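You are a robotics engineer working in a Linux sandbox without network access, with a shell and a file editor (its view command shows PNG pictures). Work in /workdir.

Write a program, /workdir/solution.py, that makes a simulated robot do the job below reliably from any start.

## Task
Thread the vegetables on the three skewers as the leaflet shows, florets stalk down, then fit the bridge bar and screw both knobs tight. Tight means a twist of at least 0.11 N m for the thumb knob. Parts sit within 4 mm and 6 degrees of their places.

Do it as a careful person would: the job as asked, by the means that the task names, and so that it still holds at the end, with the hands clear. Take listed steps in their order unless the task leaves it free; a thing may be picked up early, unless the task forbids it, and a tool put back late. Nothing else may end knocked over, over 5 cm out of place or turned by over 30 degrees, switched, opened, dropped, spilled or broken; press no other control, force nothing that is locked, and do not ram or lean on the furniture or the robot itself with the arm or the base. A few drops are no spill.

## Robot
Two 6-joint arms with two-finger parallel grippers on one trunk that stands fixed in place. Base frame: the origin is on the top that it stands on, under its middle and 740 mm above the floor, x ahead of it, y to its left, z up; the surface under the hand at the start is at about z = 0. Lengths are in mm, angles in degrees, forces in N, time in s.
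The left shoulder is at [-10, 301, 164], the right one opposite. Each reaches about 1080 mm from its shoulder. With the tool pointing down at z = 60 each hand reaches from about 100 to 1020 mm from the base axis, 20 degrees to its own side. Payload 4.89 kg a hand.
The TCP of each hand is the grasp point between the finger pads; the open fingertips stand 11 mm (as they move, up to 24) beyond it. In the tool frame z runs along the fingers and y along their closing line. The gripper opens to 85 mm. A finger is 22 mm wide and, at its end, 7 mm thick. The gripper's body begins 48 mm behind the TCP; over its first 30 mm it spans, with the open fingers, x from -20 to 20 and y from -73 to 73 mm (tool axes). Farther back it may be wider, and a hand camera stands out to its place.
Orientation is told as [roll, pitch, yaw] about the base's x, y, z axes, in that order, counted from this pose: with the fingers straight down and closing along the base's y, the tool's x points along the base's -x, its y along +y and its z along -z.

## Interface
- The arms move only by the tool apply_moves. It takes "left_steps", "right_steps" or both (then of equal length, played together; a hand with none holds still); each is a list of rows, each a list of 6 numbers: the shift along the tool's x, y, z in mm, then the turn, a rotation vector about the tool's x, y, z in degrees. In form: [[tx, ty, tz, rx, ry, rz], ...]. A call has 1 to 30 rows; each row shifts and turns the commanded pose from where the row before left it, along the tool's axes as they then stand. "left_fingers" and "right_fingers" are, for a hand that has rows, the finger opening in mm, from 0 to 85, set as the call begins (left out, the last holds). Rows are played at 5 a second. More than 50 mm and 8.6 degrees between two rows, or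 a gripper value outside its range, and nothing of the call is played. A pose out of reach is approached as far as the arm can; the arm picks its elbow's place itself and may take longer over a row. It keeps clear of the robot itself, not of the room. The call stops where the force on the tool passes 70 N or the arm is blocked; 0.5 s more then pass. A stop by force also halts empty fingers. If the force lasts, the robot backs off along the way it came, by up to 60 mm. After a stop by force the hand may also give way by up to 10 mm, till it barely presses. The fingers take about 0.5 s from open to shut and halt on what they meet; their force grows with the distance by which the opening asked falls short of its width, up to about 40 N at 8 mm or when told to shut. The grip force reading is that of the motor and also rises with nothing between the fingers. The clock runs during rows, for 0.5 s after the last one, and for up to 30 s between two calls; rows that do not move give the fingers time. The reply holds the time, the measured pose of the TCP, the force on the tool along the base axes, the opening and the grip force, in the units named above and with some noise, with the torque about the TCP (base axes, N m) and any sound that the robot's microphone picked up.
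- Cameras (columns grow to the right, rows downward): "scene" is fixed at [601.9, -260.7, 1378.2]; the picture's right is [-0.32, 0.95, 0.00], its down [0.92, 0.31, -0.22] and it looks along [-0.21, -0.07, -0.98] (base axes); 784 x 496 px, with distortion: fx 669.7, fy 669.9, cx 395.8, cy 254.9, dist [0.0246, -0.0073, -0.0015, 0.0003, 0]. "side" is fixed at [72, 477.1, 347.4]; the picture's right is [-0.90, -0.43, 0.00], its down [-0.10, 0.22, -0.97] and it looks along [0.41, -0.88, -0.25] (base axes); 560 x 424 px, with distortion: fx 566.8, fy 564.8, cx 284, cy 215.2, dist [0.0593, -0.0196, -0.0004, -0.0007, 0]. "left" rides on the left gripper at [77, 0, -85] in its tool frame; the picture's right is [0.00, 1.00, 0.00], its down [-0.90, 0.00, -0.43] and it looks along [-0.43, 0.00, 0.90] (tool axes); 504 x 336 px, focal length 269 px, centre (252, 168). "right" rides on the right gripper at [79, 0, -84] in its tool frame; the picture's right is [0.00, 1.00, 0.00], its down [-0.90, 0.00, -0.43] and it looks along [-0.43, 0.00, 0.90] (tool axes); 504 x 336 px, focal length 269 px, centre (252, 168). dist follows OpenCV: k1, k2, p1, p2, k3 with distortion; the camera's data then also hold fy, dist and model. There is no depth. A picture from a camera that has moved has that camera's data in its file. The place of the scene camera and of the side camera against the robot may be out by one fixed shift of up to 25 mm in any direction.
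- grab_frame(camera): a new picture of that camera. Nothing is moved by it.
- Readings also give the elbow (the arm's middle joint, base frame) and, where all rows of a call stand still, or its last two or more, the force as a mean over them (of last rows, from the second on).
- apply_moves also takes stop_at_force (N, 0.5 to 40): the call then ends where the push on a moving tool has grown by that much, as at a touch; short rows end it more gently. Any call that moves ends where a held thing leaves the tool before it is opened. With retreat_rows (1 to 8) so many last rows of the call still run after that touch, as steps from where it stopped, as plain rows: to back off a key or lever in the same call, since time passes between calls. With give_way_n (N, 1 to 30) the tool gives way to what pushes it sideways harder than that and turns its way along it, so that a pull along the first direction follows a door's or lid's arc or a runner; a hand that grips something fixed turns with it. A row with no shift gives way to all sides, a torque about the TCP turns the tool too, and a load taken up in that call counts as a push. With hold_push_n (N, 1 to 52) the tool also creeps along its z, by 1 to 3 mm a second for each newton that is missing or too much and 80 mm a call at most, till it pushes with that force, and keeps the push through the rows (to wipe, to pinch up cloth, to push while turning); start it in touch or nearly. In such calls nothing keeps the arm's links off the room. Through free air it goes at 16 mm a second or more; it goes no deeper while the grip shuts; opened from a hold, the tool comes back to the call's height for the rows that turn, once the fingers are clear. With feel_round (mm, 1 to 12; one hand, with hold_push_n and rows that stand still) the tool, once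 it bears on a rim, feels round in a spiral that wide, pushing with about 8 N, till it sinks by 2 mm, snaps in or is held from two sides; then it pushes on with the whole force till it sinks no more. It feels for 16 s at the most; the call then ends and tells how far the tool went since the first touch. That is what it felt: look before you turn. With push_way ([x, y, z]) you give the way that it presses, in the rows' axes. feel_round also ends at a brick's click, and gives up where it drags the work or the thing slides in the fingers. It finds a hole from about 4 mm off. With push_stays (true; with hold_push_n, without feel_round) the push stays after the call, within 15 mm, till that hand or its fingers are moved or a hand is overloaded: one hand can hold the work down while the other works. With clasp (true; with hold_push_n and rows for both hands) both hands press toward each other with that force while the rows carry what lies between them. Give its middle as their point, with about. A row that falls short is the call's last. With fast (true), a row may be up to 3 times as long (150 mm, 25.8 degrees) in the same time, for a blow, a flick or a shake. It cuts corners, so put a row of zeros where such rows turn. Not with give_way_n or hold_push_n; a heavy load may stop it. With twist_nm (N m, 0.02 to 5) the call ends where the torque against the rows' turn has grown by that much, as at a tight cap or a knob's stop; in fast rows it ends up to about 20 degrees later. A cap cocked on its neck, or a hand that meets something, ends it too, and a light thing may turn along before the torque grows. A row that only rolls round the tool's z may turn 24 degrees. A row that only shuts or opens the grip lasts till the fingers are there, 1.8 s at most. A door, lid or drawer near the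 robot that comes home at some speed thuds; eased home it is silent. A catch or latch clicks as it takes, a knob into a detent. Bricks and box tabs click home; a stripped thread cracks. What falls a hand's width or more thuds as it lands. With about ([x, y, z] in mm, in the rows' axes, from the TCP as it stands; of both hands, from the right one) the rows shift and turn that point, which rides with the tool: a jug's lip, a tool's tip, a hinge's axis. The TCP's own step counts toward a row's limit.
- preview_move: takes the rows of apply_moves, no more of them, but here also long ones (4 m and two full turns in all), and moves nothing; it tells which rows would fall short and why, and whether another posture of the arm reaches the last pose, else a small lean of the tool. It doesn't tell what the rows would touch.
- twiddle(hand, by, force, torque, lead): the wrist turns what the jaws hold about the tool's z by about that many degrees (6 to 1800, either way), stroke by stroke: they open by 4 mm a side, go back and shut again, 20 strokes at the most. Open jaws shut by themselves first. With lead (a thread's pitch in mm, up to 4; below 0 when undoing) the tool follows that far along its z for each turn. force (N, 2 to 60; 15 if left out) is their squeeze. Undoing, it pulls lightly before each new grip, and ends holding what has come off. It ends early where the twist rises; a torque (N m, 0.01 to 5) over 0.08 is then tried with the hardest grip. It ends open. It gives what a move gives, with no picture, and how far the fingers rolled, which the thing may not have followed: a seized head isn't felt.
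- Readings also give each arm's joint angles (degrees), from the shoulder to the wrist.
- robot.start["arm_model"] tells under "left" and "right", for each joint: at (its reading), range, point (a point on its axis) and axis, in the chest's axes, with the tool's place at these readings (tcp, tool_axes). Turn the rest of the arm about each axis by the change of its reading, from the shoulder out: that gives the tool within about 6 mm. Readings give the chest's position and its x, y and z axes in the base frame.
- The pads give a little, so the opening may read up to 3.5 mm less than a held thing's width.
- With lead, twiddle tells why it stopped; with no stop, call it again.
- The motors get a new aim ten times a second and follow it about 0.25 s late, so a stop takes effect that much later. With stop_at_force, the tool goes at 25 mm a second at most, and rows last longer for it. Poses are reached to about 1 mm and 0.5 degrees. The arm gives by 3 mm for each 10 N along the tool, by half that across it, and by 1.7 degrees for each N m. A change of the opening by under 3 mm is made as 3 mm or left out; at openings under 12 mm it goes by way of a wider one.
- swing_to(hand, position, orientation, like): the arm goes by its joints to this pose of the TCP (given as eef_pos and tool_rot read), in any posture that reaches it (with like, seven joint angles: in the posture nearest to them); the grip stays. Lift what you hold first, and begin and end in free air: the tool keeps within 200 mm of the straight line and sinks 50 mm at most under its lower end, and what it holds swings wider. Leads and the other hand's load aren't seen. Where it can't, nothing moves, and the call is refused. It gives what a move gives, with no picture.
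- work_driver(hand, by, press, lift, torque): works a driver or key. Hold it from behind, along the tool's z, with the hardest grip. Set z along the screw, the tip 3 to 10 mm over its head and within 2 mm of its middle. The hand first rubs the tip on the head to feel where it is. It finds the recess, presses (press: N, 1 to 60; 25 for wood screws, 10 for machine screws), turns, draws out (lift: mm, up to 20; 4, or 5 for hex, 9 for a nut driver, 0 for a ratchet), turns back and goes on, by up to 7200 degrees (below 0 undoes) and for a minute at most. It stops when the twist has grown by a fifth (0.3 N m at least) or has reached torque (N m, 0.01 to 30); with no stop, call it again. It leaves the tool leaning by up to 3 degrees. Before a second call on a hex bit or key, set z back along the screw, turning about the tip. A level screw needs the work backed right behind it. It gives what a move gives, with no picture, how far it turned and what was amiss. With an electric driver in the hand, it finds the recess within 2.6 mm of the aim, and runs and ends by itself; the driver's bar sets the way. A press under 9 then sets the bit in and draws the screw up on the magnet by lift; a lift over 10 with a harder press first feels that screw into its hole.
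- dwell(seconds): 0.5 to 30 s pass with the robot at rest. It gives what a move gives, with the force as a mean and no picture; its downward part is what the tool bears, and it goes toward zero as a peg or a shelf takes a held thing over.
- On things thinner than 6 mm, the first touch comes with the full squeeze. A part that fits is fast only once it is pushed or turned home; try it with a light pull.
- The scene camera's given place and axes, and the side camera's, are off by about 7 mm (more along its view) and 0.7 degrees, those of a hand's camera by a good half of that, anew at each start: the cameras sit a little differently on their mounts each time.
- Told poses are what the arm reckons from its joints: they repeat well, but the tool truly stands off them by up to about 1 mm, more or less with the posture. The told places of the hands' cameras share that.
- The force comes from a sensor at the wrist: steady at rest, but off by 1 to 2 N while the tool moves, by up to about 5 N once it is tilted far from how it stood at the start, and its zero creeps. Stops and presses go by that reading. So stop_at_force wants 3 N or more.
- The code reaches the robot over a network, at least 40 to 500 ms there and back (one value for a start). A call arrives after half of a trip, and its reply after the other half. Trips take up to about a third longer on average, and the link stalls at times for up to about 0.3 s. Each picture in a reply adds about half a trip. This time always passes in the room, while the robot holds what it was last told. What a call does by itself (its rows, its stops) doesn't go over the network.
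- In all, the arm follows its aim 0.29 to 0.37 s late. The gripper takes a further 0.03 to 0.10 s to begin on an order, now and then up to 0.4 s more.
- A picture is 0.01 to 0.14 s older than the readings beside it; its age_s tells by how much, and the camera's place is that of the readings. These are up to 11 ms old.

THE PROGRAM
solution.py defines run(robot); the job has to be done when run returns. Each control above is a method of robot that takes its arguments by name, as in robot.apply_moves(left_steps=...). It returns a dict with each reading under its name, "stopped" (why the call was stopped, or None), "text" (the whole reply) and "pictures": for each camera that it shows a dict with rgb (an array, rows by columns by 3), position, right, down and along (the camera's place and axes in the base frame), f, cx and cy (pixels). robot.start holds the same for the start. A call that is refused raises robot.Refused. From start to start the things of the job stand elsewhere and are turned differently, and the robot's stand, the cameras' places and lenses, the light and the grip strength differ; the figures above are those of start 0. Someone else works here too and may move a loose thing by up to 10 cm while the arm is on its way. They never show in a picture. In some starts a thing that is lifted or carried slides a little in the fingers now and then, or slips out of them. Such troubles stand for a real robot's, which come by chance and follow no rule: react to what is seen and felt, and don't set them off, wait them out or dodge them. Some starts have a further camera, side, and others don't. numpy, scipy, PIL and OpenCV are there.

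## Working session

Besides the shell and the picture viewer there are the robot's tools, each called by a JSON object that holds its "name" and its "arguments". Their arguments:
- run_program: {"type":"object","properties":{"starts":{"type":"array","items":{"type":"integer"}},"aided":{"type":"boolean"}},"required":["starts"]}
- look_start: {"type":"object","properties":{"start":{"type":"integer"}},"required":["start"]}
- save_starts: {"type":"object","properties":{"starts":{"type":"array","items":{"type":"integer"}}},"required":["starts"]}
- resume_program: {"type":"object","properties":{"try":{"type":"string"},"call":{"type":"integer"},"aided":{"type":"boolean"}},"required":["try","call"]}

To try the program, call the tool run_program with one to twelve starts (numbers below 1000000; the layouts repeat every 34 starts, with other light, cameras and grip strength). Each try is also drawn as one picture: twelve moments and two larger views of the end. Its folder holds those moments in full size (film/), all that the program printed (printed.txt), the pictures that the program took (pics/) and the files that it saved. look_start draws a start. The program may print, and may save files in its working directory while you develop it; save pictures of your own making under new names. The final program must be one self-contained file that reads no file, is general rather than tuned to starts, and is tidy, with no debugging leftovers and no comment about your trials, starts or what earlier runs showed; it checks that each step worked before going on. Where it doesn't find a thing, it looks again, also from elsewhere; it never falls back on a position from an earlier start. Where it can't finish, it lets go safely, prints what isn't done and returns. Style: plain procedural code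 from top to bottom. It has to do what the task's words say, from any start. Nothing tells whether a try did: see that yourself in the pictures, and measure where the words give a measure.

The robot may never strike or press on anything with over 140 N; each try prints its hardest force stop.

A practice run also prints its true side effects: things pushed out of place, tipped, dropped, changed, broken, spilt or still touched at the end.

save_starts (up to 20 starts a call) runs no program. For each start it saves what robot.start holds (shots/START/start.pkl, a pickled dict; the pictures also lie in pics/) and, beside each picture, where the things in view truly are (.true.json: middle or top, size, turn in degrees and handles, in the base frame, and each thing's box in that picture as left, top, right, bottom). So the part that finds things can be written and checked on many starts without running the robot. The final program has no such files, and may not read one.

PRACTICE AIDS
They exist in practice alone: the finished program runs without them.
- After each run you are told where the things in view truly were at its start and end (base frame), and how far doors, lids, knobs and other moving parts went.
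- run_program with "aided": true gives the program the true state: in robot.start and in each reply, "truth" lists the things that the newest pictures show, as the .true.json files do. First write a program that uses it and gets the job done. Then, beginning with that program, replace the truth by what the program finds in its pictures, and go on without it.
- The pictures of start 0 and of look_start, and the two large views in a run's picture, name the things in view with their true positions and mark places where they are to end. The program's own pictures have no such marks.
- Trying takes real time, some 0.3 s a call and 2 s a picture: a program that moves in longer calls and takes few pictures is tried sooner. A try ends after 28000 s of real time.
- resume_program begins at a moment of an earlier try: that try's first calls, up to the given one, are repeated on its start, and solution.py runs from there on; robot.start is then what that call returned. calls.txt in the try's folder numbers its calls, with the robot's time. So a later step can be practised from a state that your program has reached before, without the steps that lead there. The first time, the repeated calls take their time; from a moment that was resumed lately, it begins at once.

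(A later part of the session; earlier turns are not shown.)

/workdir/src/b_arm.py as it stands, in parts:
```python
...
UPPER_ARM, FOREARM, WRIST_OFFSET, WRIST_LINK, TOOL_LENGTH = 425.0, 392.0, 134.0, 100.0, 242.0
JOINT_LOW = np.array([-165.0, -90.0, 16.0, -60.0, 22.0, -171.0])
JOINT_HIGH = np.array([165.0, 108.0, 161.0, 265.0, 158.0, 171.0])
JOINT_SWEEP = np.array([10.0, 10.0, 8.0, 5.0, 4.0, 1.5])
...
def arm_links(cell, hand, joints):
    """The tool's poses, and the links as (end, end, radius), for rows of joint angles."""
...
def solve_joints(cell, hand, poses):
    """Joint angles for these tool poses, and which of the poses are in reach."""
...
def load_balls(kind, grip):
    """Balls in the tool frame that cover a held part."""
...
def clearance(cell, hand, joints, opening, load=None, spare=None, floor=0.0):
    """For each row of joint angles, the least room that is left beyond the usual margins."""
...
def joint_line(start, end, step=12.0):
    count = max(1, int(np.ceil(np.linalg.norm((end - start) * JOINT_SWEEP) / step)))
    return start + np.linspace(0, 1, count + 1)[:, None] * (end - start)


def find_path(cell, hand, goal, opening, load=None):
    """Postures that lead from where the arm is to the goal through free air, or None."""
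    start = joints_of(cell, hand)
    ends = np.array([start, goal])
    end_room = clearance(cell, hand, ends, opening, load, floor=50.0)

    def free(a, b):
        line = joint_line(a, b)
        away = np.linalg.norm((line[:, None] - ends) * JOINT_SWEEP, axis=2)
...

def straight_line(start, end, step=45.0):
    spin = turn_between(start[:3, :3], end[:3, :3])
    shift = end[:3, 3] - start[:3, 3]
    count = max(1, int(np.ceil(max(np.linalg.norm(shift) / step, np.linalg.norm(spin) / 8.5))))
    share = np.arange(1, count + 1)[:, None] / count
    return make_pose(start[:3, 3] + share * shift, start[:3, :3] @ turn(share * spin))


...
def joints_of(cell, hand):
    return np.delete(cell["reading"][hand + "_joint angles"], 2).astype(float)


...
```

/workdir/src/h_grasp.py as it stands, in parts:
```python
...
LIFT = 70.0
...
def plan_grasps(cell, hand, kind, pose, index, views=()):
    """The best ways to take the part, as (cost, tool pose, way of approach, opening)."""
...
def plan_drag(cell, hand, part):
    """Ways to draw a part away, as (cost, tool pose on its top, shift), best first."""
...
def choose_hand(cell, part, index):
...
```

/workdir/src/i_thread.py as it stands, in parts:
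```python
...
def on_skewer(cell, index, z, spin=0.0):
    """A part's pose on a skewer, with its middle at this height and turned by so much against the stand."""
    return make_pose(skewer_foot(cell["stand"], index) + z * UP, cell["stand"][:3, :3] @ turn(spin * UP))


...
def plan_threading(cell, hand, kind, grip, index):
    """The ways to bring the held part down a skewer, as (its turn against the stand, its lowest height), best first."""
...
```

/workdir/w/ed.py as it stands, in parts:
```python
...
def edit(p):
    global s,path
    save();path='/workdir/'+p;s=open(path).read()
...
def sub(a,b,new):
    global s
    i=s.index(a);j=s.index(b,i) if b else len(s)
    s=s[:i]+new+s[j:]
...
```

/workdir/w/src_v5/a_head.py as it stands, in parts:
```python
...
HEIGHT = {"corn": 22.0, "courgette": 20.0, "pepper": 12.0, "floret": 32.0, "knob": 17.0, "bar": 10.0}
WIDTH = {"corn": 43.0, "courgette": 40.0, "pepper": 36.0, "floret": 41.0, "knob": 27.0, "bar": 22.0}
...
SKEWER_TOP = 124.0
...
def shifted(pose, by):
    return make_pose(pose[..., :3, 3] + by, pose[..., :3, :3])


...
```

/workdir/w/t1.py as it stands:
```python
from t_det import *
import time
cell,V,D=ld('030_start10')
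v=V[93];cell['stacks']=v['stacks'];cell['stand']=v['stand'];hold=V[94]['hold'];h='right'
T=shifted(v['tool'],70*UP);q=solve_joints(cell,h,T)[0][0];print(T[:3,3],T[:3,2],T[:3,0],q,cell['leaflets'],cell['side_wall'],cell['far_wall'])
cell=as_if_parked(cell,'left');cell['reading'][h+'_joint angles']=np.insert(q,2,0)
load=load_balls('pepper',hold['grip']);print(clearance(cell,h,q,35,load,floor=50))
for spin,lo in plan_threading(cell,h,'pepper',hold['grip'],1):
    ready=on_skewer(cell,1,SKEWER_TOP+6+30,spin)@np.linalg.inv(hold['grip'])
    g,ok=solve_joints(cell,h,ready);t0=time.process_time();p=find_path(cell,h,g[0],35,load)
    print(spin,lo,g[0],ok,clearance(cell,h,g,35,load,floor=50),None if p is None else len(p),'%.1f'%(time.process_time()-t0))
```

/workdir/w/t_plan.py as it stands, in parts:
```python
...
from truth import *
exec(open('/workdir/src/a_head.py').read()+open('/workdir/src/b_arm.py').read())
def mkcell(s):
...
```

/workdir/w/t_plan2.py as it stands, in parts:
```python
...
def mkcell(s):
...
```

```bash
cd /workdir/w && cat > e1.py <<'E'
from ed import *
edit('src/b_arm.py')
sub('''def find_path(''','''def straight_line(''','''def shortest_free_chain(nodes, is_free):
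    """The shortest chain of these postures from the first to the second whose every link is free, or None."""
    cost, checked = np.linalg.norm((nodes[:, None] - nodes) * JOINT_SWEEP, axis=2) + 60, set()
    for _ in range(500):
        before = csgraph.dijkstra(cost, indices=1, return_predecessors=True)[1]
        if before[0] < 0:
            break
        chain = [0]
        while chain[-1] != 1:
            chain.append(before[chain[-1]])
        for a, b in zip(chain, chain[1:]):
            if (a, b) not in checked and not is_free(nodes[a], nodes[b]):
                cost[a, b] = cost[b, a] = 0
                break
            checked.add((a, b))
        else:
            return list(nodes[chain])
    return None


def find_path(cell, hand, goal, opening, load=None):
    """Postures that lead from where the arm is to the goal through free air, or None. Near its ends the path
    may be as cramped as they are; elsewhere it keeps a wide margin if it can, else a narrow one."""
    ends = np.array([joints_of(cell, hand), goal])

    def room(joints):
        return clearance(cell, hand, joints, opening, load, floor=50.0)

    def is_free(a, b):
        line = joint_line(a, b)
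        wrist = arm_links(cell, hand, line)[1][7][0] - cell["shoulder"][hand]
        away = np.linalg.norm((line[:, None] - ends) * JOINT_SWEEP, axis=2)
        wanted = np.minimum(margin, np.min(end_room - 1.5 + 0.04 * away, axis=1))
        return np.hypot(wrist[:, 0], wrist[:, 1]).min() > 1.1 * WRIST_OFFSET and np.all(room(line) >= wanted)

    end_room, margin = room(ends), 14.0
    if is_free(*ends):
        return list(ends)
    ways_out = itertools.product((0, -60), (0, -25, 25), (40, 90, 160, 250))
    raised, reached = solve_joints(cell, hand, [shifted(arm_links(cell, hand, ends)[0], way) for way in ways_out])
    nodes = np.vstack([ends, raised[reached & (room(raised) > 5)]])
    dice = np.random.default_rng(0)
    for spread, margin in ((0.3, 14.0), (0.8, 14.0), (0.5, 6.0), (1.5, 6.0)):
        extra = ends[0] + dice.random((300, 6)) * (goal - ends[0]) + spread * dice.normal(size=(300, 6)) * [25, 25, 25, 25, 15, 30]
        extra[:, 3] = extra[:, 1] + extra[:, 2] - spread * dice.normal(size=300) * 20
        extra = extra[np.all((extra > JOINT_LOW) & (extra < JOINT_HIGH), axis=1)]
        nodes = np.vstack([nodes, extra[room(extra) > 17][:40]])
        chain = shortest_free_chain(nodes, is_free)
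        if chain:
            return chain
    return None


''')
E
python e1.py; cd ..; python w/t1.py | cut -c1-120; cat > w/t2.py <<'E'
from t_plan2 import *
import sys
dice=np.random.default_rng(int(sys.argv[1]));n=0;bad=0;tt=[];noplan=0
for s in range(int(sys.argv[1]),34,2):
    cell,T=mkcell(s);base=dict(cell['reading'])
    cell['stacks']=[['corn','pepper','courgette'],['corn','pepper','floret'],['corn','pepper','floret']]
    for p in cell['parts']:
        if 230<p['pose'][0,3]<470: continue
        cell['reading']=dict(base);k=p['kind'];idx=1 if k=='bar' else int(dice.integers(3))
        h=choose_hand(cell,p,idx);pl=plan_grasps(cell,h,k,p['pose'],idx)
        if not pl: noplan+=1;print(s,k,p['pose'][:2,3],'no grasp; drag',len(plan_drag(cell,h,p)));continue
        _,tool,up,op=pl[0];grip=np.linalg.inv(tool)@p['pose'];q=solve_joints(cell,h,shifted(tool,LIFT*up))[0][0]
        t0=time.process_time();a=find_path(cell,h,q,op)
        cell['reading']=dict(base,**{h+'_joint angles':np.insert(q,2,0)})
        th=plan_threading(cell,h,k,grip,idx);b=True
        if th:
            ready=on_skewer(cell,idx,SKEWER_TOP+HEIGHT[k]/2+30,th[0][0])@np.linalg.inv(grip)
            b=find_path(cell,h,solve_joints(cell,h,ready)[0][0],WIDTH[k],load_balls(k,grip))
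        tt.append(time.process_time()-t0);n+=1
        if not(a and b): bad+=1;print(s,k,p['pose'][:2,3],h,bool(a),bool(b),flush=True)
print(n,bad,noplan,np.percentile(tt,[50,90,100]))
E
python w/t2.py 0 > w/o1.txt & python w/t2.py 1 > w/o2.txt; wait; cat w/o1.txt w/o2.txt
```

```text
[ 655.29 -771.42   96.07] [ 0. -0. -1.] [-0.99  0.16 -0.  ] [-41.7   32.94  84.85 117.89  90.06 -32.51] [(np.float64(531
[7.74]
0 96.0 [-44.31 -19.27 130.79 111.59  90.07  45.76] [ True] [25.] 4 0.3
180 96.0 [ -44.45  -19.21  130.72  111.44   89.93 -134.38] [ True] [25.] 4 0.3
0 108.0 [-44.31 -19.27 130.79 111.59  90.07  45.76] [ True] [25.] 4 0.3
180 108.0 [ -44.45  -19.21  130.72  111.44   89.93 -134.38] [ True] [25.] 4 0.3
90 96.0 [-44.45 -19.32 130.82 111.57  89.93 -44.38] [ True] [25.] 4 0.3
0 121.0 [-44.31 -19.27 130.79 111.59  90.07  45.76] [ True] [25.] 4 0.3
270 96.0 [-44.31 -19.15 130.68 111.46  90.07 135.76] [ True] [25.] 3 0.2
180 121.0 [ -44.45  -19.21  130.72  111.44   89.93 -134.38] [ True] [25.] 4 0.3
90 108.0 [-44.45 -19.32 130.82 111.57  89.93 -44.38] [ True] [25.] 4 0.3
270 108.0 [-44.31 -19.15 130.68 111.46  90.07 135.76] [ True] [25.] 3 0.3
90 121.0 [-44.45 -19.32 130.82 111.57  89.93 -44.38] [ True] [25.] 4 0.3
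270 121.0 [-44.31 -19.15 130.68 111.46  90.07 135.76] [ True] [25.] 3 0.3
10 pepper [ 655. -773.] no grasp; drag 1
22 floret [ 546. -387.] no grasp; drag 12
30 pepper [ 603. -509.] no grasp; drag 5
127 0 3 [0.03 0.15 0.55]
17 floret [ 596. -373.] no grasp; drag 7
130 0 1 [0.03 0.19 1.46]
```

```bash
cd /workdir && sh w/build.sh && wc -l src/*.py solution.py && cat w/build.sh && cat w/z_dev.py
```

```text
1775 solution.py
    85 src/a_head.py
   337 src/b_arm.py
   171 src/c_view.py
    62 src/d_calib.py
   113 src/e_fit.py
   202 src/f_find.py
    87 src/g_survey.py
   284 src/h_grasp.py
   253 src/i_thread.py
    91 src/j_job.py
  1775 solution.py
  3460 total
cd /workdir; if [ "$1" = final ]; then cat src/[a-y]_*.py > solution.py; else cat src/[a-y]_*.py w/z_dev.py $1 > solution.py; fi; python -m py_compile solution.py && wc -l solution.py


# ======== DEV LOGGING (not part of the final program)
import pickle,time,functools
np.set_printoptions(precision=1,suppress=True,linewidth=200)
T0=time.time();LOG=dict(views=[],truth=None,notes=[]);STACK=[];CELL=[None];TRUTH=[None]
KIND={'corn':'corn','pepp':'pepper','cour':'courgette','core':'floret','thum':'knob','brid':'bar','roas':'stand'}
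def _near(kind,p):
    c=[t for t in TRUTH[0] or [] if KIND.get(t['name'][:4])==kind]
    if not c: return ''
    t=min(c,key=lambda t:np.linalg.norm(np.array(t['centre'])-p));e=np.array(p)-t['centre']
    return ' err %s true tilt %s yaw %s'%(e,t['tilt'],t['yaw'])
_LF=open('log.txt','w')
def _say(*a): print('%4d %4d'%(CELL[0]['reading']['t'],time.time()-T0),' '*len(STACK),*a,flush=True,file=_LF)
def look(cell,hand):
    r=cell['robot'].grab_frame(camera=hand);TRUTH[0]=r.get('truth')
    v=make_view(cell,hand,r['pictures'][hand])
    LOG['views'].append(dict({a:b for a,b in v.items() if a in('hand','raw','told','f','middle','tool','opening','arms')},tag='/'.join(STACK),all=r.get('truth'),t=cell['reading']['t'],
        stacks=[list(s) for s in cell['stacks']],stand=cell['stand'],hold=dict(cell['hold']) if cell['hold'] else None,job=LOG.get('job')))
    v['n']=len(LOG['views'])-1
    return v
def _wrap(name,after=None,before=None):
    f=globals()[name]
    def g(*a,**k):
        if before: before(*a,**k)
        STACK.append(name)
        try: r=f(*a,**k)
        finally: STACK.pop()
        if after:
            s=after(r,*a,**k)
            if s: _say(name,s)
        return r
    globals()[name]=g
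def _p(P): return '%s tilt %.1f yaw %.1f'%(P[:3,3],tilt(P),heading(P))
def _g(G): return '%s askew %.1f'%(G[:3,3],np.degrees(np.arctan2(-G[0,2],-G[2,2])))
def _rd(cell,h): r=cell['reading'];return 'w %s %sN F %s'%(r[h+'_gripper_width'],r[h+'_grip_force'],r[h+'_wrist_force'])
_wrap('survey',lambda r,cell,*a:'%s wall %s leaflets %s parts %s'%(r,cell['side_wall'],np.array(cell['leaflets']).round().tolist(),{k:sum(p['kind']==k for p in cell['parts']) for k in HEIGHT}))
_wrap('learn_camera',lambda r,cell,h:'%s %s %s %s'%(h,r,cell['camera_error'][h][:3,3],turn_between(np.eye(3),cell['camera_error'][h][:3,:3]).round(2).tolist()))
_wrap('fit_stand',lambda r,*a:LOG.setdefault('sc',[]).append(round(r[1],2)))
_wrap('measure_stand',lambda r,cell,v:str(LOG.pop('sc'))+('%s'%_p(cell['stand'])+_near('stand',cell['stand'][:3,3]+62*UP) if r else 'FAILED')+' v%s'%v[-1].get('n'))
_wrap('measure_part',lambda r,kind,rough,v:'%s %s score %.2f v%s'%(kind,_p(r[0]),r[1],[x.get('n') for x in v])+_near(kind,r[0][:3,3]))
_wrap('fit_part',lambda r,cell,kind,i:'' if r else 'FAILED',lambda cell,kind,i:(LOG.update(job=(kind,i)),_say('=== %s on %d'%(kind,i))))
_wrap('take',lambda r,cell,h,part,i,v:'%s %s %s'%(h,'ok '+_g(cell['hold']['grip']) if r else 'FAILED %s'%_p(part['pose']),_rd(cell,h)))
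_wrap('examine',lambda r,cell,h,part:'' if r else 'NOT THERE %s'%part['pose'][:3,3])
_wrap('drag',lambda r,cell,h,part:'%s to %s'%(h,part['pose'][:3,3]))
_wrap('slide_seen',lambda r,cell,v:'%.1f of %d v%s'%(r,sum(len(e[0]) for e in cell['hold']['edges']),v['n'])+_near(cell['hold']['kind'],(v['tool']@cell['hold']['grip'])[:3,3]))
_wrap('enter',lambda r,cell,i,spin,lo,pr:'%s spin %s aim %s %s'%(r,spin,LOG.pop('exp',''),' '.join(LOG.pop('pecks',[]))))
_wrap('seen_on_skewer',lambda r,cell,kind,i,v:'%s v%s'%(r,v.get('n'))+_near(kind,on_skewer(cell,i,seat_height(cell,kind,i))[:3,3]))
_wrap('put_down',lambda r,cell:'%s'%pose_of(cell,cell['hand'])[:3,3])
_wrap('look_round',lambda r,cell,kind,p:'%s'%[(q['pose'][:2,3].round().tolist(),round(float(q['score']),2),len(q['hands failed'])) for q in sorted(cell['parts'],key=lambda q:doubt(cell,q['pose'],q['score'])) if q['kind']==kind][:3])
_wrap('sight_skewer',lambda r,*a:'' if r else 'FAILED');_wrap('try_knob',lambda r,*a:'%s'%r);_wrap('shows_threaded');_wrap('peck');_wrap('expected_offset',lambda r,*a:LOG.update(exp=r));_wrap('slide_down')
def _yaws(cell,h):
    if not TRUTH[0]: return ''
    T=cell['robot'].grab_frame(camera=h).get('truth') or []
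    return [(t['centre'][:2] if t['name'][0]=='r' else '',t['yaw']) for t in T if t['name'][:4] in('thum','roas')]
_wrap('twists',lambda r,cell,h,st,n:'%s %s %s'%(st,' '.join('%.2f'%x for x in r),_yaws(cell,h) if st>0 else ''))
_agrees=robot_agrees
def robot_agrees(cell,hand,poses):
    r=_agrees(cell,hand,poses)
    if not r: _say('refused',STACK[-1:],hand,poses[-1][:3,3])
    return r
_play=play
def play(cell,hand,rows,fingers=None,**o):
    if STACK and STACK[-1]=='peck': d0=((pose_of(cell,hand)@cell['hold']['grip'])[:3,3]-skewer_foot(cell['stand'],LOG['job'][1]))@cell['stand'][:3,:3]
    r=_play(cell,hand,rows,fingers,**o)
    if STACK and STACK[-1]=='peck' and o.get('stop_at_force')==3.2:
        P=pose_of(cell,hand)@cell['hold']['grip'];i=LOG['job'][1];d=(P[:3,3]-skewer_foot(cell['stand'],i))
        LOG.setdefault('pecks',[]).append('(%.1f,%.1f)%.1f'%(d[0],d[1],SKEWER_TOP+HEIGHT[cell['hold']['kind']]/2-d[2]))
    elif STACK and STACK[-1]=='slide_down':
        if r: _say('down to',(pose_of(cell,hand)@cell['hold']['grip'])[:3,3],_rd(cell,hand),(r or '')[:60])
    elif r: _say('STOP',STACK[-1:],pose_of(cell,hand)[:3,3],_rd(cell,hand),r[:140])
    x=[(a,b) for a,b in cell['reading'].items() if not a.startswith(('left','right','chest','stopped')) and a not in('text','truth','pictures','t','head pan, tilt')]
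    if x: _say('EXTRA',STACK[-1:],x)
    return r
_begin=begin
def begin(robot):
    cell=CELL[0]=_begin(robot);LOG['truth']=robot.start.get('truth')
    for v in cell['survey']: LOG['views'].append(dict({a:b for a,b in v.items() if a in('hand','raw','told','f','middle','tool','opening','arms')},tag='start'))
    def f(_f=robot.twiddle,**k):
        r=_f(**k);h=k['hand'];_say('twiddle',r.get('fingers rolled'),r[h+'_eef_pos'],r[h+'_torque'],r['stopped'],r.get('heard',''));return r
    robot.twiddle=f
    return cell
_run=run
def run(robot):
    t0=time.time()
    try: _run(robot)
    finally:
        c=CELL[0];LOG['cell']={k:c[k] for k in c if k not in('robot','survey','chart')};LOG['cell']['reading']={k:v for k,v in c['reading'].items() if k not in('pictures',)}
        pickle.dump(LOG,open('views.pkl','wb'));print('real %d s cpu %d s'%(time.time()-t0,time.process_time()))
        
```

```bash
cd /workdir && cat src/a_head.py src/b_arm.py
```

```text
"""Thread the vegetables on the three skewers, fit the bridge bar and screw both knobs tight.

Lengths are in mm, angles in degrees. A pose is a 4 x 4 matrix in the base frame. A part's own
frame lies in its middle, with z along its hole.
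"""
import itertools

import cv2
import numpy as np
from scipy import ndimage, optimize
from scipy.sparse import csgraph
from scipy.spatial.transform import Rotation

UP = np.array([0.0, 0.0, 1.0])
TOOL_DOWN = np.diag([-1.0, 1.0, -1.0])

# The leaflet's steps 2 to 5, each from the reader's left to the right.
LAYERS = [("corn", "courgette", "pepper"),
          ("pepper", "floret", "courgette"),
          ("courgette", "corn", "floret"),
          ("floret", "pepper", "corn")]

SKEWERS = ("left", "middle", "right")

HEIGHT = {"corn": 22.0, "courgette": 20.0, "pepper": 12.0, "floret": 32.0, "knob": 17.0, "bar": 10.0}
WIDTH = {"corn": 43.0, "courgette": 40.0, "pepper": 36.0, "floret": 41.0, "knob": 27.0, "bar": 22.0}
BAR_LENGTH = 164.0
SKEWER_PITCH = 66.0
SKEWER_TOP = 124.0
COLLAR_TOP = 16.0
BOARD_TOP = 8.0
TRAY_FLOOR = 4.0


# ---------------------------------------------------------------- poses

def unit(v):
    return v / np.maximum(np.linalg.norm(v, axis=-1, keepdims=True), 1e-9)


def make_pose(place, axes=np.eye(3)):
    place, axes = np.asarray(place, float), np.asarray(axes, float)
    pose = np.zeros(np.broadcast_shapes(place.shape[:-1], axes.shape[:-2]) + (4, 4))
    pose[..., :3, :3], pose[..., :3, 3], pose[..., 3, 3] = axes, place, 1.0
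    return pose


def turn(vector):
    return Rotation.from_rotvec(vector, degrees=True).as_matrix()


def turn_between(axes, other):
    return Rotation.from_matrix(axes.T @ other).as_rotvec(degrees=True)


def shifted(pose, by):
    return make_pose(pose[..., :3, 3] + by, pose[..., :3, :3])


def carry(pose, points):
    return points @ np.swapaxes(pose[..., :3, :3], -1, -2) + pose[..., None, :3, 3]


def tool_axes(roll, pitch, yaw):
    return Rotation.from_euler("xyz", [roll, pitch, yaw], degrees=True).as_matrix() @ TOOL_DOWN


def distance(pose, other):
    """How far apart two poses are, seen from above."""
    return np.linalg.norm(pose[:2, 3] - other[:2, 3])


def alike(pose, other):
    """Whether two poses are turned nearly the same way."""
    return np.trace(pose[:3, :3].T @ other[:3, :3]) > 2.95


def heading(pose):
    return np.degrees(np.arctan2(pose[1, 0], pose[0, 0]))


def tilt(pose):
    return np.degrees(np.arccos(np.clip(pose[..., 2, 2], -1, 1)))


# ---------------------------------------------------------------- the arms and what they must keep clear of

SIDE = {"left": -1, "right": 1}
OTHER = {"left": "right", "right": "left"}
UPPER_ARM, FOREARM, WRIST_OFFSET, WRIST_LINK, TOOL_LENGTH = 425.0, 392.0, 134.0, 100.0, 242.0
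JOINT_LOW = np.array([-165.0, -90.0, 16.0, -60.0, 22.0, -171.0])
JOINT_HIGH = np.array([165.0, 108.0, 161.0, 265.0, 158.0, 171.0])
JOINT_SWEEP = np.array([10.0, 10.0, 8.0, 5.0, 4.0, 1.5])
PARKED = {"left": np.array([-15.0, -15.0, 95.0, 80.0, 90.0, 0.0]),
          "right": np.array([75.0, 0.0, 40.0, 40.0, 90.0, 0.0])}
PALM = -48.0
HAND_MARGINS = (0.0, 8.0, 29.0, 4.0, 4.0, 4.0)
ARM_FOOT = (100.0, 70.0)
MAST = [((0, 0, 0), (0, 0, 90), 50), ((65, 0, 112), (-115, 0, 112), 40), ((5, 0, 115), (-250, 0, 1050), 30)]


def fingertip(opening):
    """How far the fingertips stand beyond the TCP."""
    return np.sqrt(57.5 ** 2 - (opening / 2 - 5.5) ** 2) - 33.0


def arm_links(cell, hand, joints):
    """The tool's poses, and the links as (end, end, radius), for rows of joint angles."""
    q, side = np.radians(np.atleast_2d(joints)), SIDE[hand]
    swing = side * q[:, 0]
    ahead = np.stack([np.cos(swing), np.sin(swing), 0 * swing], 1)
    across = side * np.cross(UP, ahead)
    pitch = q[:, 1] + q[:, 2] - q[:, 3]
    upper, fore, link = [np.sin(a)[:, None] * ahead + np.cos(a)[:, None] * UP
                         for a in (q[:, 1], q[:, 1] + q[:, 2], pitch + np.pi / 2)]
    shoulder = cell["shoulder"][hand] + 0 * ahead
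    elbow = shoulder + UPPER_ARM * upper
    wrist1 = elbow + FOREARM * fore
    wrist2 = wrist1 + WRIST_OFFSET * across
    wrist3 = wrist2 + WRIST_LINK * link
    bend = np.stack([pitch, -side * (q[:, 4] - np.pi / 2), -side * q[:, 5]], 1)
    axes = (Rotation.from_rotvec(swing[:, None] * UP) * Rotation.from_euler("YXZ", bend)).as_matrix() @ TOOL_DOWN
    along = axes[:, :, 2]
    links = [(shoulder - 130 * UP, shoulder + 30 * UP, 64), (shoulder, shoulder + 168 * across, 64),
             (shoulder + 138 * across, elbow + 138 * across, 54), (elbow + 168 * across, elbow + 10 * across, 64),
             (elbow + 7 * across, wrist1 + 7 * across, 43), (wrist1 - 28 * across, wrist2, 43),
             (wrist2 - 33 * link, wrist3, 43), (wrist3 - 33 * along, wrist3 + 125 * along, 42)]
    return make_pose(wrist3 + TOOL_LENGTH * along, axes), links


def solve_joints(cell, hand, poses):
    """Joint angles for these tool poses, and which of the poses are in reach."""
    poses, side = np.reshape(poses, (-1, 4, 4)), SIDE[hand]
    wrist = poses[:, :3, 3] - TOOL_LENGTH * poses[:, :3, 2] - cell["shoulder"][hand]
    out = np.sqrt(np.maximum(wrist[:, 0] ** 2 + wrist[:, 1] ** 2 - WRIST_OFFSET ** 2, 0))
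    swing = np.arctan2(wrist[:, 1], wrist[:, 0]) - side * np.arctan2(WRIST_OFFSET, out)
    m = Rotation.from_rotvec(-swing[:, None] * UP).as_matrix() @ poses[:, :3, :3] @ TOOL_DOWN
    pitch = np.arctan2(m[:, 0, 2], m[:, 2, 2])
    r, z = out - WRIST_LINK * np.cos(pitch), wrist[:, 2] + WRIST_LINK * np.sin(pitch)
    elbow = np.arccos(np.clip((r * r + z * z - UPPER_ARM ** 2 - FOREARM ** 2) / (2 * UPPER_ARM * FOREARM), -1, 1))
    lift = np.arctan2(r, z) - np.arctan2(FOREARM * np.sin(elbow), UPPER_ARM + FOREARM * np.cos(elbow))
    q = np.degrees(np.stack([side * swing, lift, elbow, lift + elbow - pitch,
                             np.pi / 2 + side * np.arcsin(np.clip(m[:, 1, 2], -1, 1)),
                             -side * np.arctan2(m[:, 1, 0], m[:, 1, 1])], 1))
    return q, (out > 70) & np.all((q >= JOINT_LOW) & (q <= JOINT_HIGH), axis=1)


def hand_balls(opening):
    """Balls (x, y, z, radius) in the tool frame that cover the gripper; the fingers' come first."""
    y, tip = opening / 2, fingertip(opening)
    balls = [(x, s * (y + 6), tip - back, 6.5) for s in (-1, 1) for x in (-5, 5) for back in (6.5, 17, 28)]
    for s in (-1, 1):
        balls += [(0, s * (y + 9), tip - 44, 15), (0, s * (y + 22), tip - 52, 14), (0, s * 55, -82, 17),
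                  (0, s * (y + 77) / 2, (tip - 134) / 2, 15), (0, s * (y + 20) / 2, (tip - 128) / 2, 21),
                  (0, s * 20, -76, 27), (-42, s * 9, -92, 18), (-42, s * 9, -112, 18)]
    return np.array(balls + [(81, 0, -99, 23), (52, 0, -114, 14)], float)


def load_balls(kind, grip):
    """Balls in the tool frame that cover a held part."""
    if kind == "bar":
        middles, radius = [(x, 0, 0) for x in np.linspace(-72, 72, 9)], 13.0
    else:
        radius = min(HEIGHT[kind], 20.0) / 2 + 1
        ring = WIDTH[kind] / 2 - radius + 2
        middles = [(ring * np.cos(a), ring * np.sin(a), z) for a in np.arange(8) * np.pi / 4
                   for z in {radius - 1 - HEIGHT[kind] / 2, HEIGHT[kind] / 2 - radius + 1}]
    return np.c_[carry(grip, np.array(middles, float)), np.full(len(middles), radius)]


def rod_distance(points, end, other_end):
    along = np.asarray(other_end, float) - end
    offset = points - end
    share = np.clip(np.sum(offset * along, -1) / np.maximum(np.sum(along * along, -1), 1e-9), 0, 1)
    return np.linalg.norm(offset - share[..., None] * along, axis=-1)


def skewer_foot(stand, index):
    return carry(stand, np.array([[(index - 1) * SKEWER_PITCH, 0.0, 0.0]]))[0]


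def stack_top(cell, index):
    return COLLAR_TOP + sum(HEIGHT[kind] for kind in cell["stacks"][index])


def room_distance(cell, points):
    """Distance from the walls, from the standing leaflets and from the mast."""
    x, y, z = np.moveaxis(points, -1, 0)
    gap = np.minimum(cell["far_wall"] - x, y - cell["side_wall"])
    for front, low, high in cell["leaflets"]:
        beside = np.maximum(low - y, y - high)
        before = np.maximum((front - x) * 0.89 + z * 0.45, np.maximum(z - 270, front - x))
        under = np.minimum(np.minimum(-before - 10, z - 6), beside + 45)
        gap = np.minimum(gap, np.hypot(np.maximum(np.maximum(before, under), 0), np.maximum(beside, 0)))
    for end, other_end, radius in MAST:
        gap = np.minimum(gap, rod_distance(points, np.array(end), other_end) - radius)
    return gap


def stand_distance(cell, points, spare=None):
    """Distance from the stand and from what is threaded on it, but for the skewer that is worked on."""
    if cell["stand"] is None:
        return np.full(points.shape[:-1], np.inf)
    x, y, z = np.moveaxis((points - cell["stand"][:3, 3]) @ cell["stand"][:3, :3], -1, 0)
    outside = np.maximum(abs(x) - 101, abs(y) - 46)
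    gap = np.hypot(outside, np.maximum(z - 10, 0)) - 4
    gap = np.where(outside < 0, np.minimum(gap, z - TRAY_FLOOR), gap)
    for index, stack in enumerate(cell["stacks"]):
        if index != spare:
            off = np.hypot(x - (index - 1) * SKEWER_PITCH, y)
            skewer = (14.0, SKEWER_TOP + 8) if cell["bar_on"] else (3.5, SKEWER_TOP)
            for radius, height in (skewer, (23.0 if stack else 12.0, stack_top(cell, index))):
                gap = np.minimum(gap, np.hypot(np.maximum(off - radius, 0), np.maximum(z - height, 0)))
    return gap


def clearance(cell, hand, joints, opening, load=None, spare=None, floor=0.0):
    """For each row of joint angles, the least room that is left beyond the usual margins."""
    pose, links = arm_links(cell, hand, joints)
    balls = hand_balls(opening) if load is None else np.vstack([hand_balls(opening), load])
    points, radii = [carry(pose, balls[:, :3])], [balls[:, 3]]
    for (end, other_end, radius), count in zip(links[:0:-1], (6, 5, 6, 10, 5, 10, 4)):
        points.append(end[:, None] + np.linspace(0, 1, count)[:, None] * (other_end - end)[:, None])
        radii.append(np.full(count, radius + 5.0))
    points, radii = np.concatenate(points, 1), np.concatenate(radii)
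    gap = np.minimum(room_distance(cell, points) - 6, stand_distance(cell, points, spare) - 2)
    gap = np.minimum(gap, points[..., 2] - floor)
    other_pose, other_links = arm_links(cell, OTHER[hand], joints_of(cell, OTHER[hand]))
    hand_rod = (other_pose[:, :3, 3] - 30 * other_pose[:, :3, 2], other_pose[:, :3, 3] - 90 * other_pose[:, :3, 2], 95)
    is_hand = np.arange(len(radii)) < len(balls)
    for (end, other_end, radius), margin in itertools.zip_longest(other_links + [hand_rod], HAND_MARGINS, fillvalue=4.0):
        gap = np.minimum(gap, rod_distance(points, end[0], other_end[0]) - radius - 7 - margin * is_hand)
    own = [(slice(len(balls)), link, margin) for link, margin in zip(links, HAND_MARGINS)]
    own += [(slice(len(balls), len(balls) + 11), link, 4.0) for link in links[:3]]
    for some, (end, other_end, radius), margin in own + [(slice(len(balls) + 11, len(balls) + 27), links[0], 16.0)]:
        gap[:, some] = np.minimum(gap[:, some], rod_distance(points[:, some], end[:, None], other_end[:, None]) - radius - margin)
    for shoulder in cell["shoulder"].values():
        off = np.linalg.norm(points[..., :2] - shoulder[:2], axis=-1)
        gap = np.minimum(gap, np.hypot(np.maximum(off - ARM_FOOT[0], 0), np.maximum(points[..., 2] - ARM_FOOT[1], 0)))
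    return np.min(gap - radii, axis=1)


def joint_line(start, end, step=12.0):
    count = max(1, int(np.ceil(np.linalg.norm((end - start) * JOINT_SWEEP) / step)))
    return start + np.linspace(0, 1, count + 1)[:, None] * (end - start)


def shortest_free_chain(nodes, is_free):
    """The shortest chain of these postures from the first to the second whose every link is free, or None."""
    cost, checked = np.linalg.norm((nodes[:, None] - nodes) * JOINT_SWEEP, axis=2) + 60, set()
    for _ in range(500):
        before = csgraph.dijkstra(cost, indices=1, return_predecessors=True)[1]
        if before[0] < 0:
            break
        chain = [0]
        while chain[-1] != 1:
            chain.append(before[chain[-1]])
        for a, b in zip(chain, chain[1:]):
            if (a, b) not in checked and not is_free(nodes[a], nodes[b]):
                cost[a, b] = cost[b, a] = 0
                break
            checked.add((a, b))
        else:
            return list(nodes[chain])
    return None


def find_path(cell, hand, goal, opening, load=None):
    """Postures that lead from where the arm is to the goal through free air, or None. Near its ends the path
    may be as cramped as they are; elsewhere it keeps a wide margin if it can, else a narrow one."""
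    ends = np.array([joints_of(cell, hand), goal])

    def room(joints):
        return clearance(cell, hand, joints, opening, load, floor=50.0)

    def is_free(a, b):
        line = joint_line(a, b)
        wrist = arm_links(cell, hand, line)[1][7][0] - cell["shoulder"][hand]
        away = np.linalg.norm((line[:, None] - ends) * JOINT_SWEEP, axis=2)
        wanted = np.minimum(margin, np.min(end_room - 1.5 + 0.04 * away, axis=1))
        return np.hypot(wrist[:, 0], wrist[:, 1]).min() > 1.1 * WRIST_OFFSET and np.all(room(line) >= wanted)

    end_room, margin = room(ends), 14.0
    if is_free(*ends):
        return list(ends)
    ways_out = itertools.product((0, -60), (0, -25, 25), (40, 90, 160, 250))
    raised, reached = solve_joints(cell, hand, [shifted(arm_links(cell, hand, ends)[0], way) for way in ways_out])
    nodes = np.vstack([ends, raised[reached & (room(raised) > 5)]])
    dice = np.random.default_rng(0)
    for spread, margin in ((0.3, 14.0), (0.8, 14.0), (0.5, 6.0), (1.5, 6.0)):
        extra = ends[0] + dice.random((300, 6)) * (goal - ends[0]) + spread * dice.normal(size=(300, 6)) * [25, 25, 25, 25, 15, 30]
        extra[:, 3] = extra[:, 1] + extra[:, 2] - spread * dice.normal(size=300) * 20
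        extra = extra[np.all((extra > JOINT_LOW) & (extra < JOINT_HIGH), axis=1)]
        nodes = np.vstack([nodes, extra[room(extra) > 17][:40]])
        chain = shortest_free_chain(nodes, is_free)
        if chain:
            return chain
    return None


def straight_line(start, end, step=45.0):
    spin = turn_between(start[:3, :3], end[:3, :3])
    shift = end[:3, 3] - start[:3, 3]
    count = max(1, int(np.ceil(max(np.linalg.norm(shift) / step, np.linalg.norm(spin) / 8.5))))
    share = np.arange(1, count + 1)[:, None] / count
    return make_pose(start[:3, 3] + share * shift, start[:3, :3] @ turn(share * spin))


# ---------------------------------------------------------------- moving

STILL = [0.0] * 6


def joints_of(cell, hand):
    return np.delete(cell["reading"][hand + "_joint angles"], 2).astype(float)


def as_if_parked(cell, hand):
    return dict(cell, reading=dict(cell["reading"], **{hand + "_joint angles": np.insert(PARKED[hand], 2, 0)}))


def feasible(cell, hand, poses, opening, load=None, spare=None, floor=0.0):
    """The room that is left at each of these tool poses; far below 0 where one is out of reach."""
    joints, reached = solve_joints(cell, hand, poses)
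    room = np.full(len(joints), -999.0)
    if reached.any():
        room[reached] = clearance(cell, hand, joints[reached], opening, load, spare, floor)
    return room.reshape(np.shape(poses)[:-2])


def pose_of(cell, hand):
    return make_pose(cell["reading"][hand + "_eef_pos"], tool_axes(*cell["reading"][hand + "_tool_rot"]))


def opening_of(cell, hand):
    return cell["reading"][hand + "_gripper_width"]


def rows_along(start, poses):
    steps = np.linalg.inv(np.concatenate([[start], poses[:-1]])) @ poses
    return np.c_[steps[:, :3, 3], Rotation.from_matrix(steps[:, :3, :3]).as_rotvec(degrees=True)].tolist()


def play(cell, hand, rows, fingers=None, **options):
    """Plays the rows. Returns why they were stopped, or None."""
    if fingers is not None:
        options[hand + "_fingers"] = float(np.clip(fingers, 0, 85))
    for first in range(0, len(rows), 30):
        try:
            cell["reading"] = cell["robot"].apply_moves(**{hand + "_steps": rows[first:first + 30]}, **options)
        except cell["robot"].Refused as refusal:
            return str(refusal)
        if cell["reading"]["stopped"]:
            break
    return cell["reading"]["stopped"]


def set_fingers(cell, hand, opening):
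    play(cell, hand, [STILL] * 3, opening)


def move_straight(cell, hand, pose, step=45.0, **options):
    start = pose_of(cell, hand)
    return play(cell, hand, rows_along(start, straight_line(start, pose, step)) + [STILL] * 2, **options)


def lift(cell, hand, by, step=20.0):
    return move_straight(cell, hand, shifted(pose_of(cell, hand), by), step)


def path_poses(cell, hand, path):
    """The tool's poses along a chain of postures, each at most a row's length from the last."""
    fine = arm_links(cell, hand, np.vstack([joint_line(a, b, 1.5) for a, b in zip(path, path[1:])]))[0]
    steps = np.array(rows_along(fine[0], fine))
    length = np.cumsum(np.maximum(np.linalg.norm(steps[:, :3], axis=1) / 44, np.linalg.norm(steps[:, 3:], axis=1) / 7.4))
    marks = np.linspace(0, length[-1], max(1, int(np.ceil(length[-1]))) + 1)[1:]
    poses = [pose_of(cell, hand)]
    for pose in fine[np.minimum(np.searchsorted(length, marks), len(fine) - 1)]:
        poses += list(straight_line(poses[-1], pose, 49.0))
    return np.array(poses[1:])


def robot_agrees(cell, hand, poses):
    """Asks the robot whether it can go through these poses without meeting itself."""
    keep = np.unique(np.linspace(0, len(poses) - 1, min(len(poses), 30)).round().astype(int))
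    try:
        reply = cell["robot"].preview_move(**{hand + "_steps": rows_along(pose_of(cell, hand), poses[keep])})
    except cell["robot"].Refused:
        return True
    return "fall short" not in reply["text"]


def fingers_can_move(cell, hand, opening):
    """Whether the fingers have room to go to this opening where the hand is."""
    room = [clearance(cell, hand, joints_of(cell, hand), each)[0] for each in np.linspace(opening_of(cell, hand), opening, 5)]
    return min(room) > min(6.0, room[0] - 1)


def travel(cell, hand, goal, fingers=None, load=None, onward=None):
    """Takes the tool through free air to a pose. Returns whether it got there."""
    if fingers is not None:
        if not fingers_can_move(cell, hand, fingers):
            travel(cell, hand, shifted(pose_of(cell, hand), 60 * UP))
        if fingers < opening_of(cell, hand) - 10:
            set_fingers(cell, hand, fingers)
    joints, reached = solve_joints(cell, hand, goal)
    path = find_path(cell, hand, joints[0], max(opening_of(cell, hand), fingers or 0), load) if reached[0] else None
    if path is None:
        return False
    poses = path_poses(cell, hand, path)
    if not robot_agrees(cell, hand, poses if onward is None else np.concatenate([poses, onward])):
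        return False
    stopped = play(cell, hand, rows_along(pose_of(cell, hand), poses) + [STILL] * 2, fingers)
    return not stopped and np.linalg.norm(pose_of(cell, hand)[:3, 3] - goal[:3, 3]) < 8


def park(cell, hand):
    if np.abs(joints_of(cell, hand) - PARKED[hand]).max() < 4:
        return True
    return travel(cell, hand, arm_links(cell, hand, PARKED[hand])[0][0])
```

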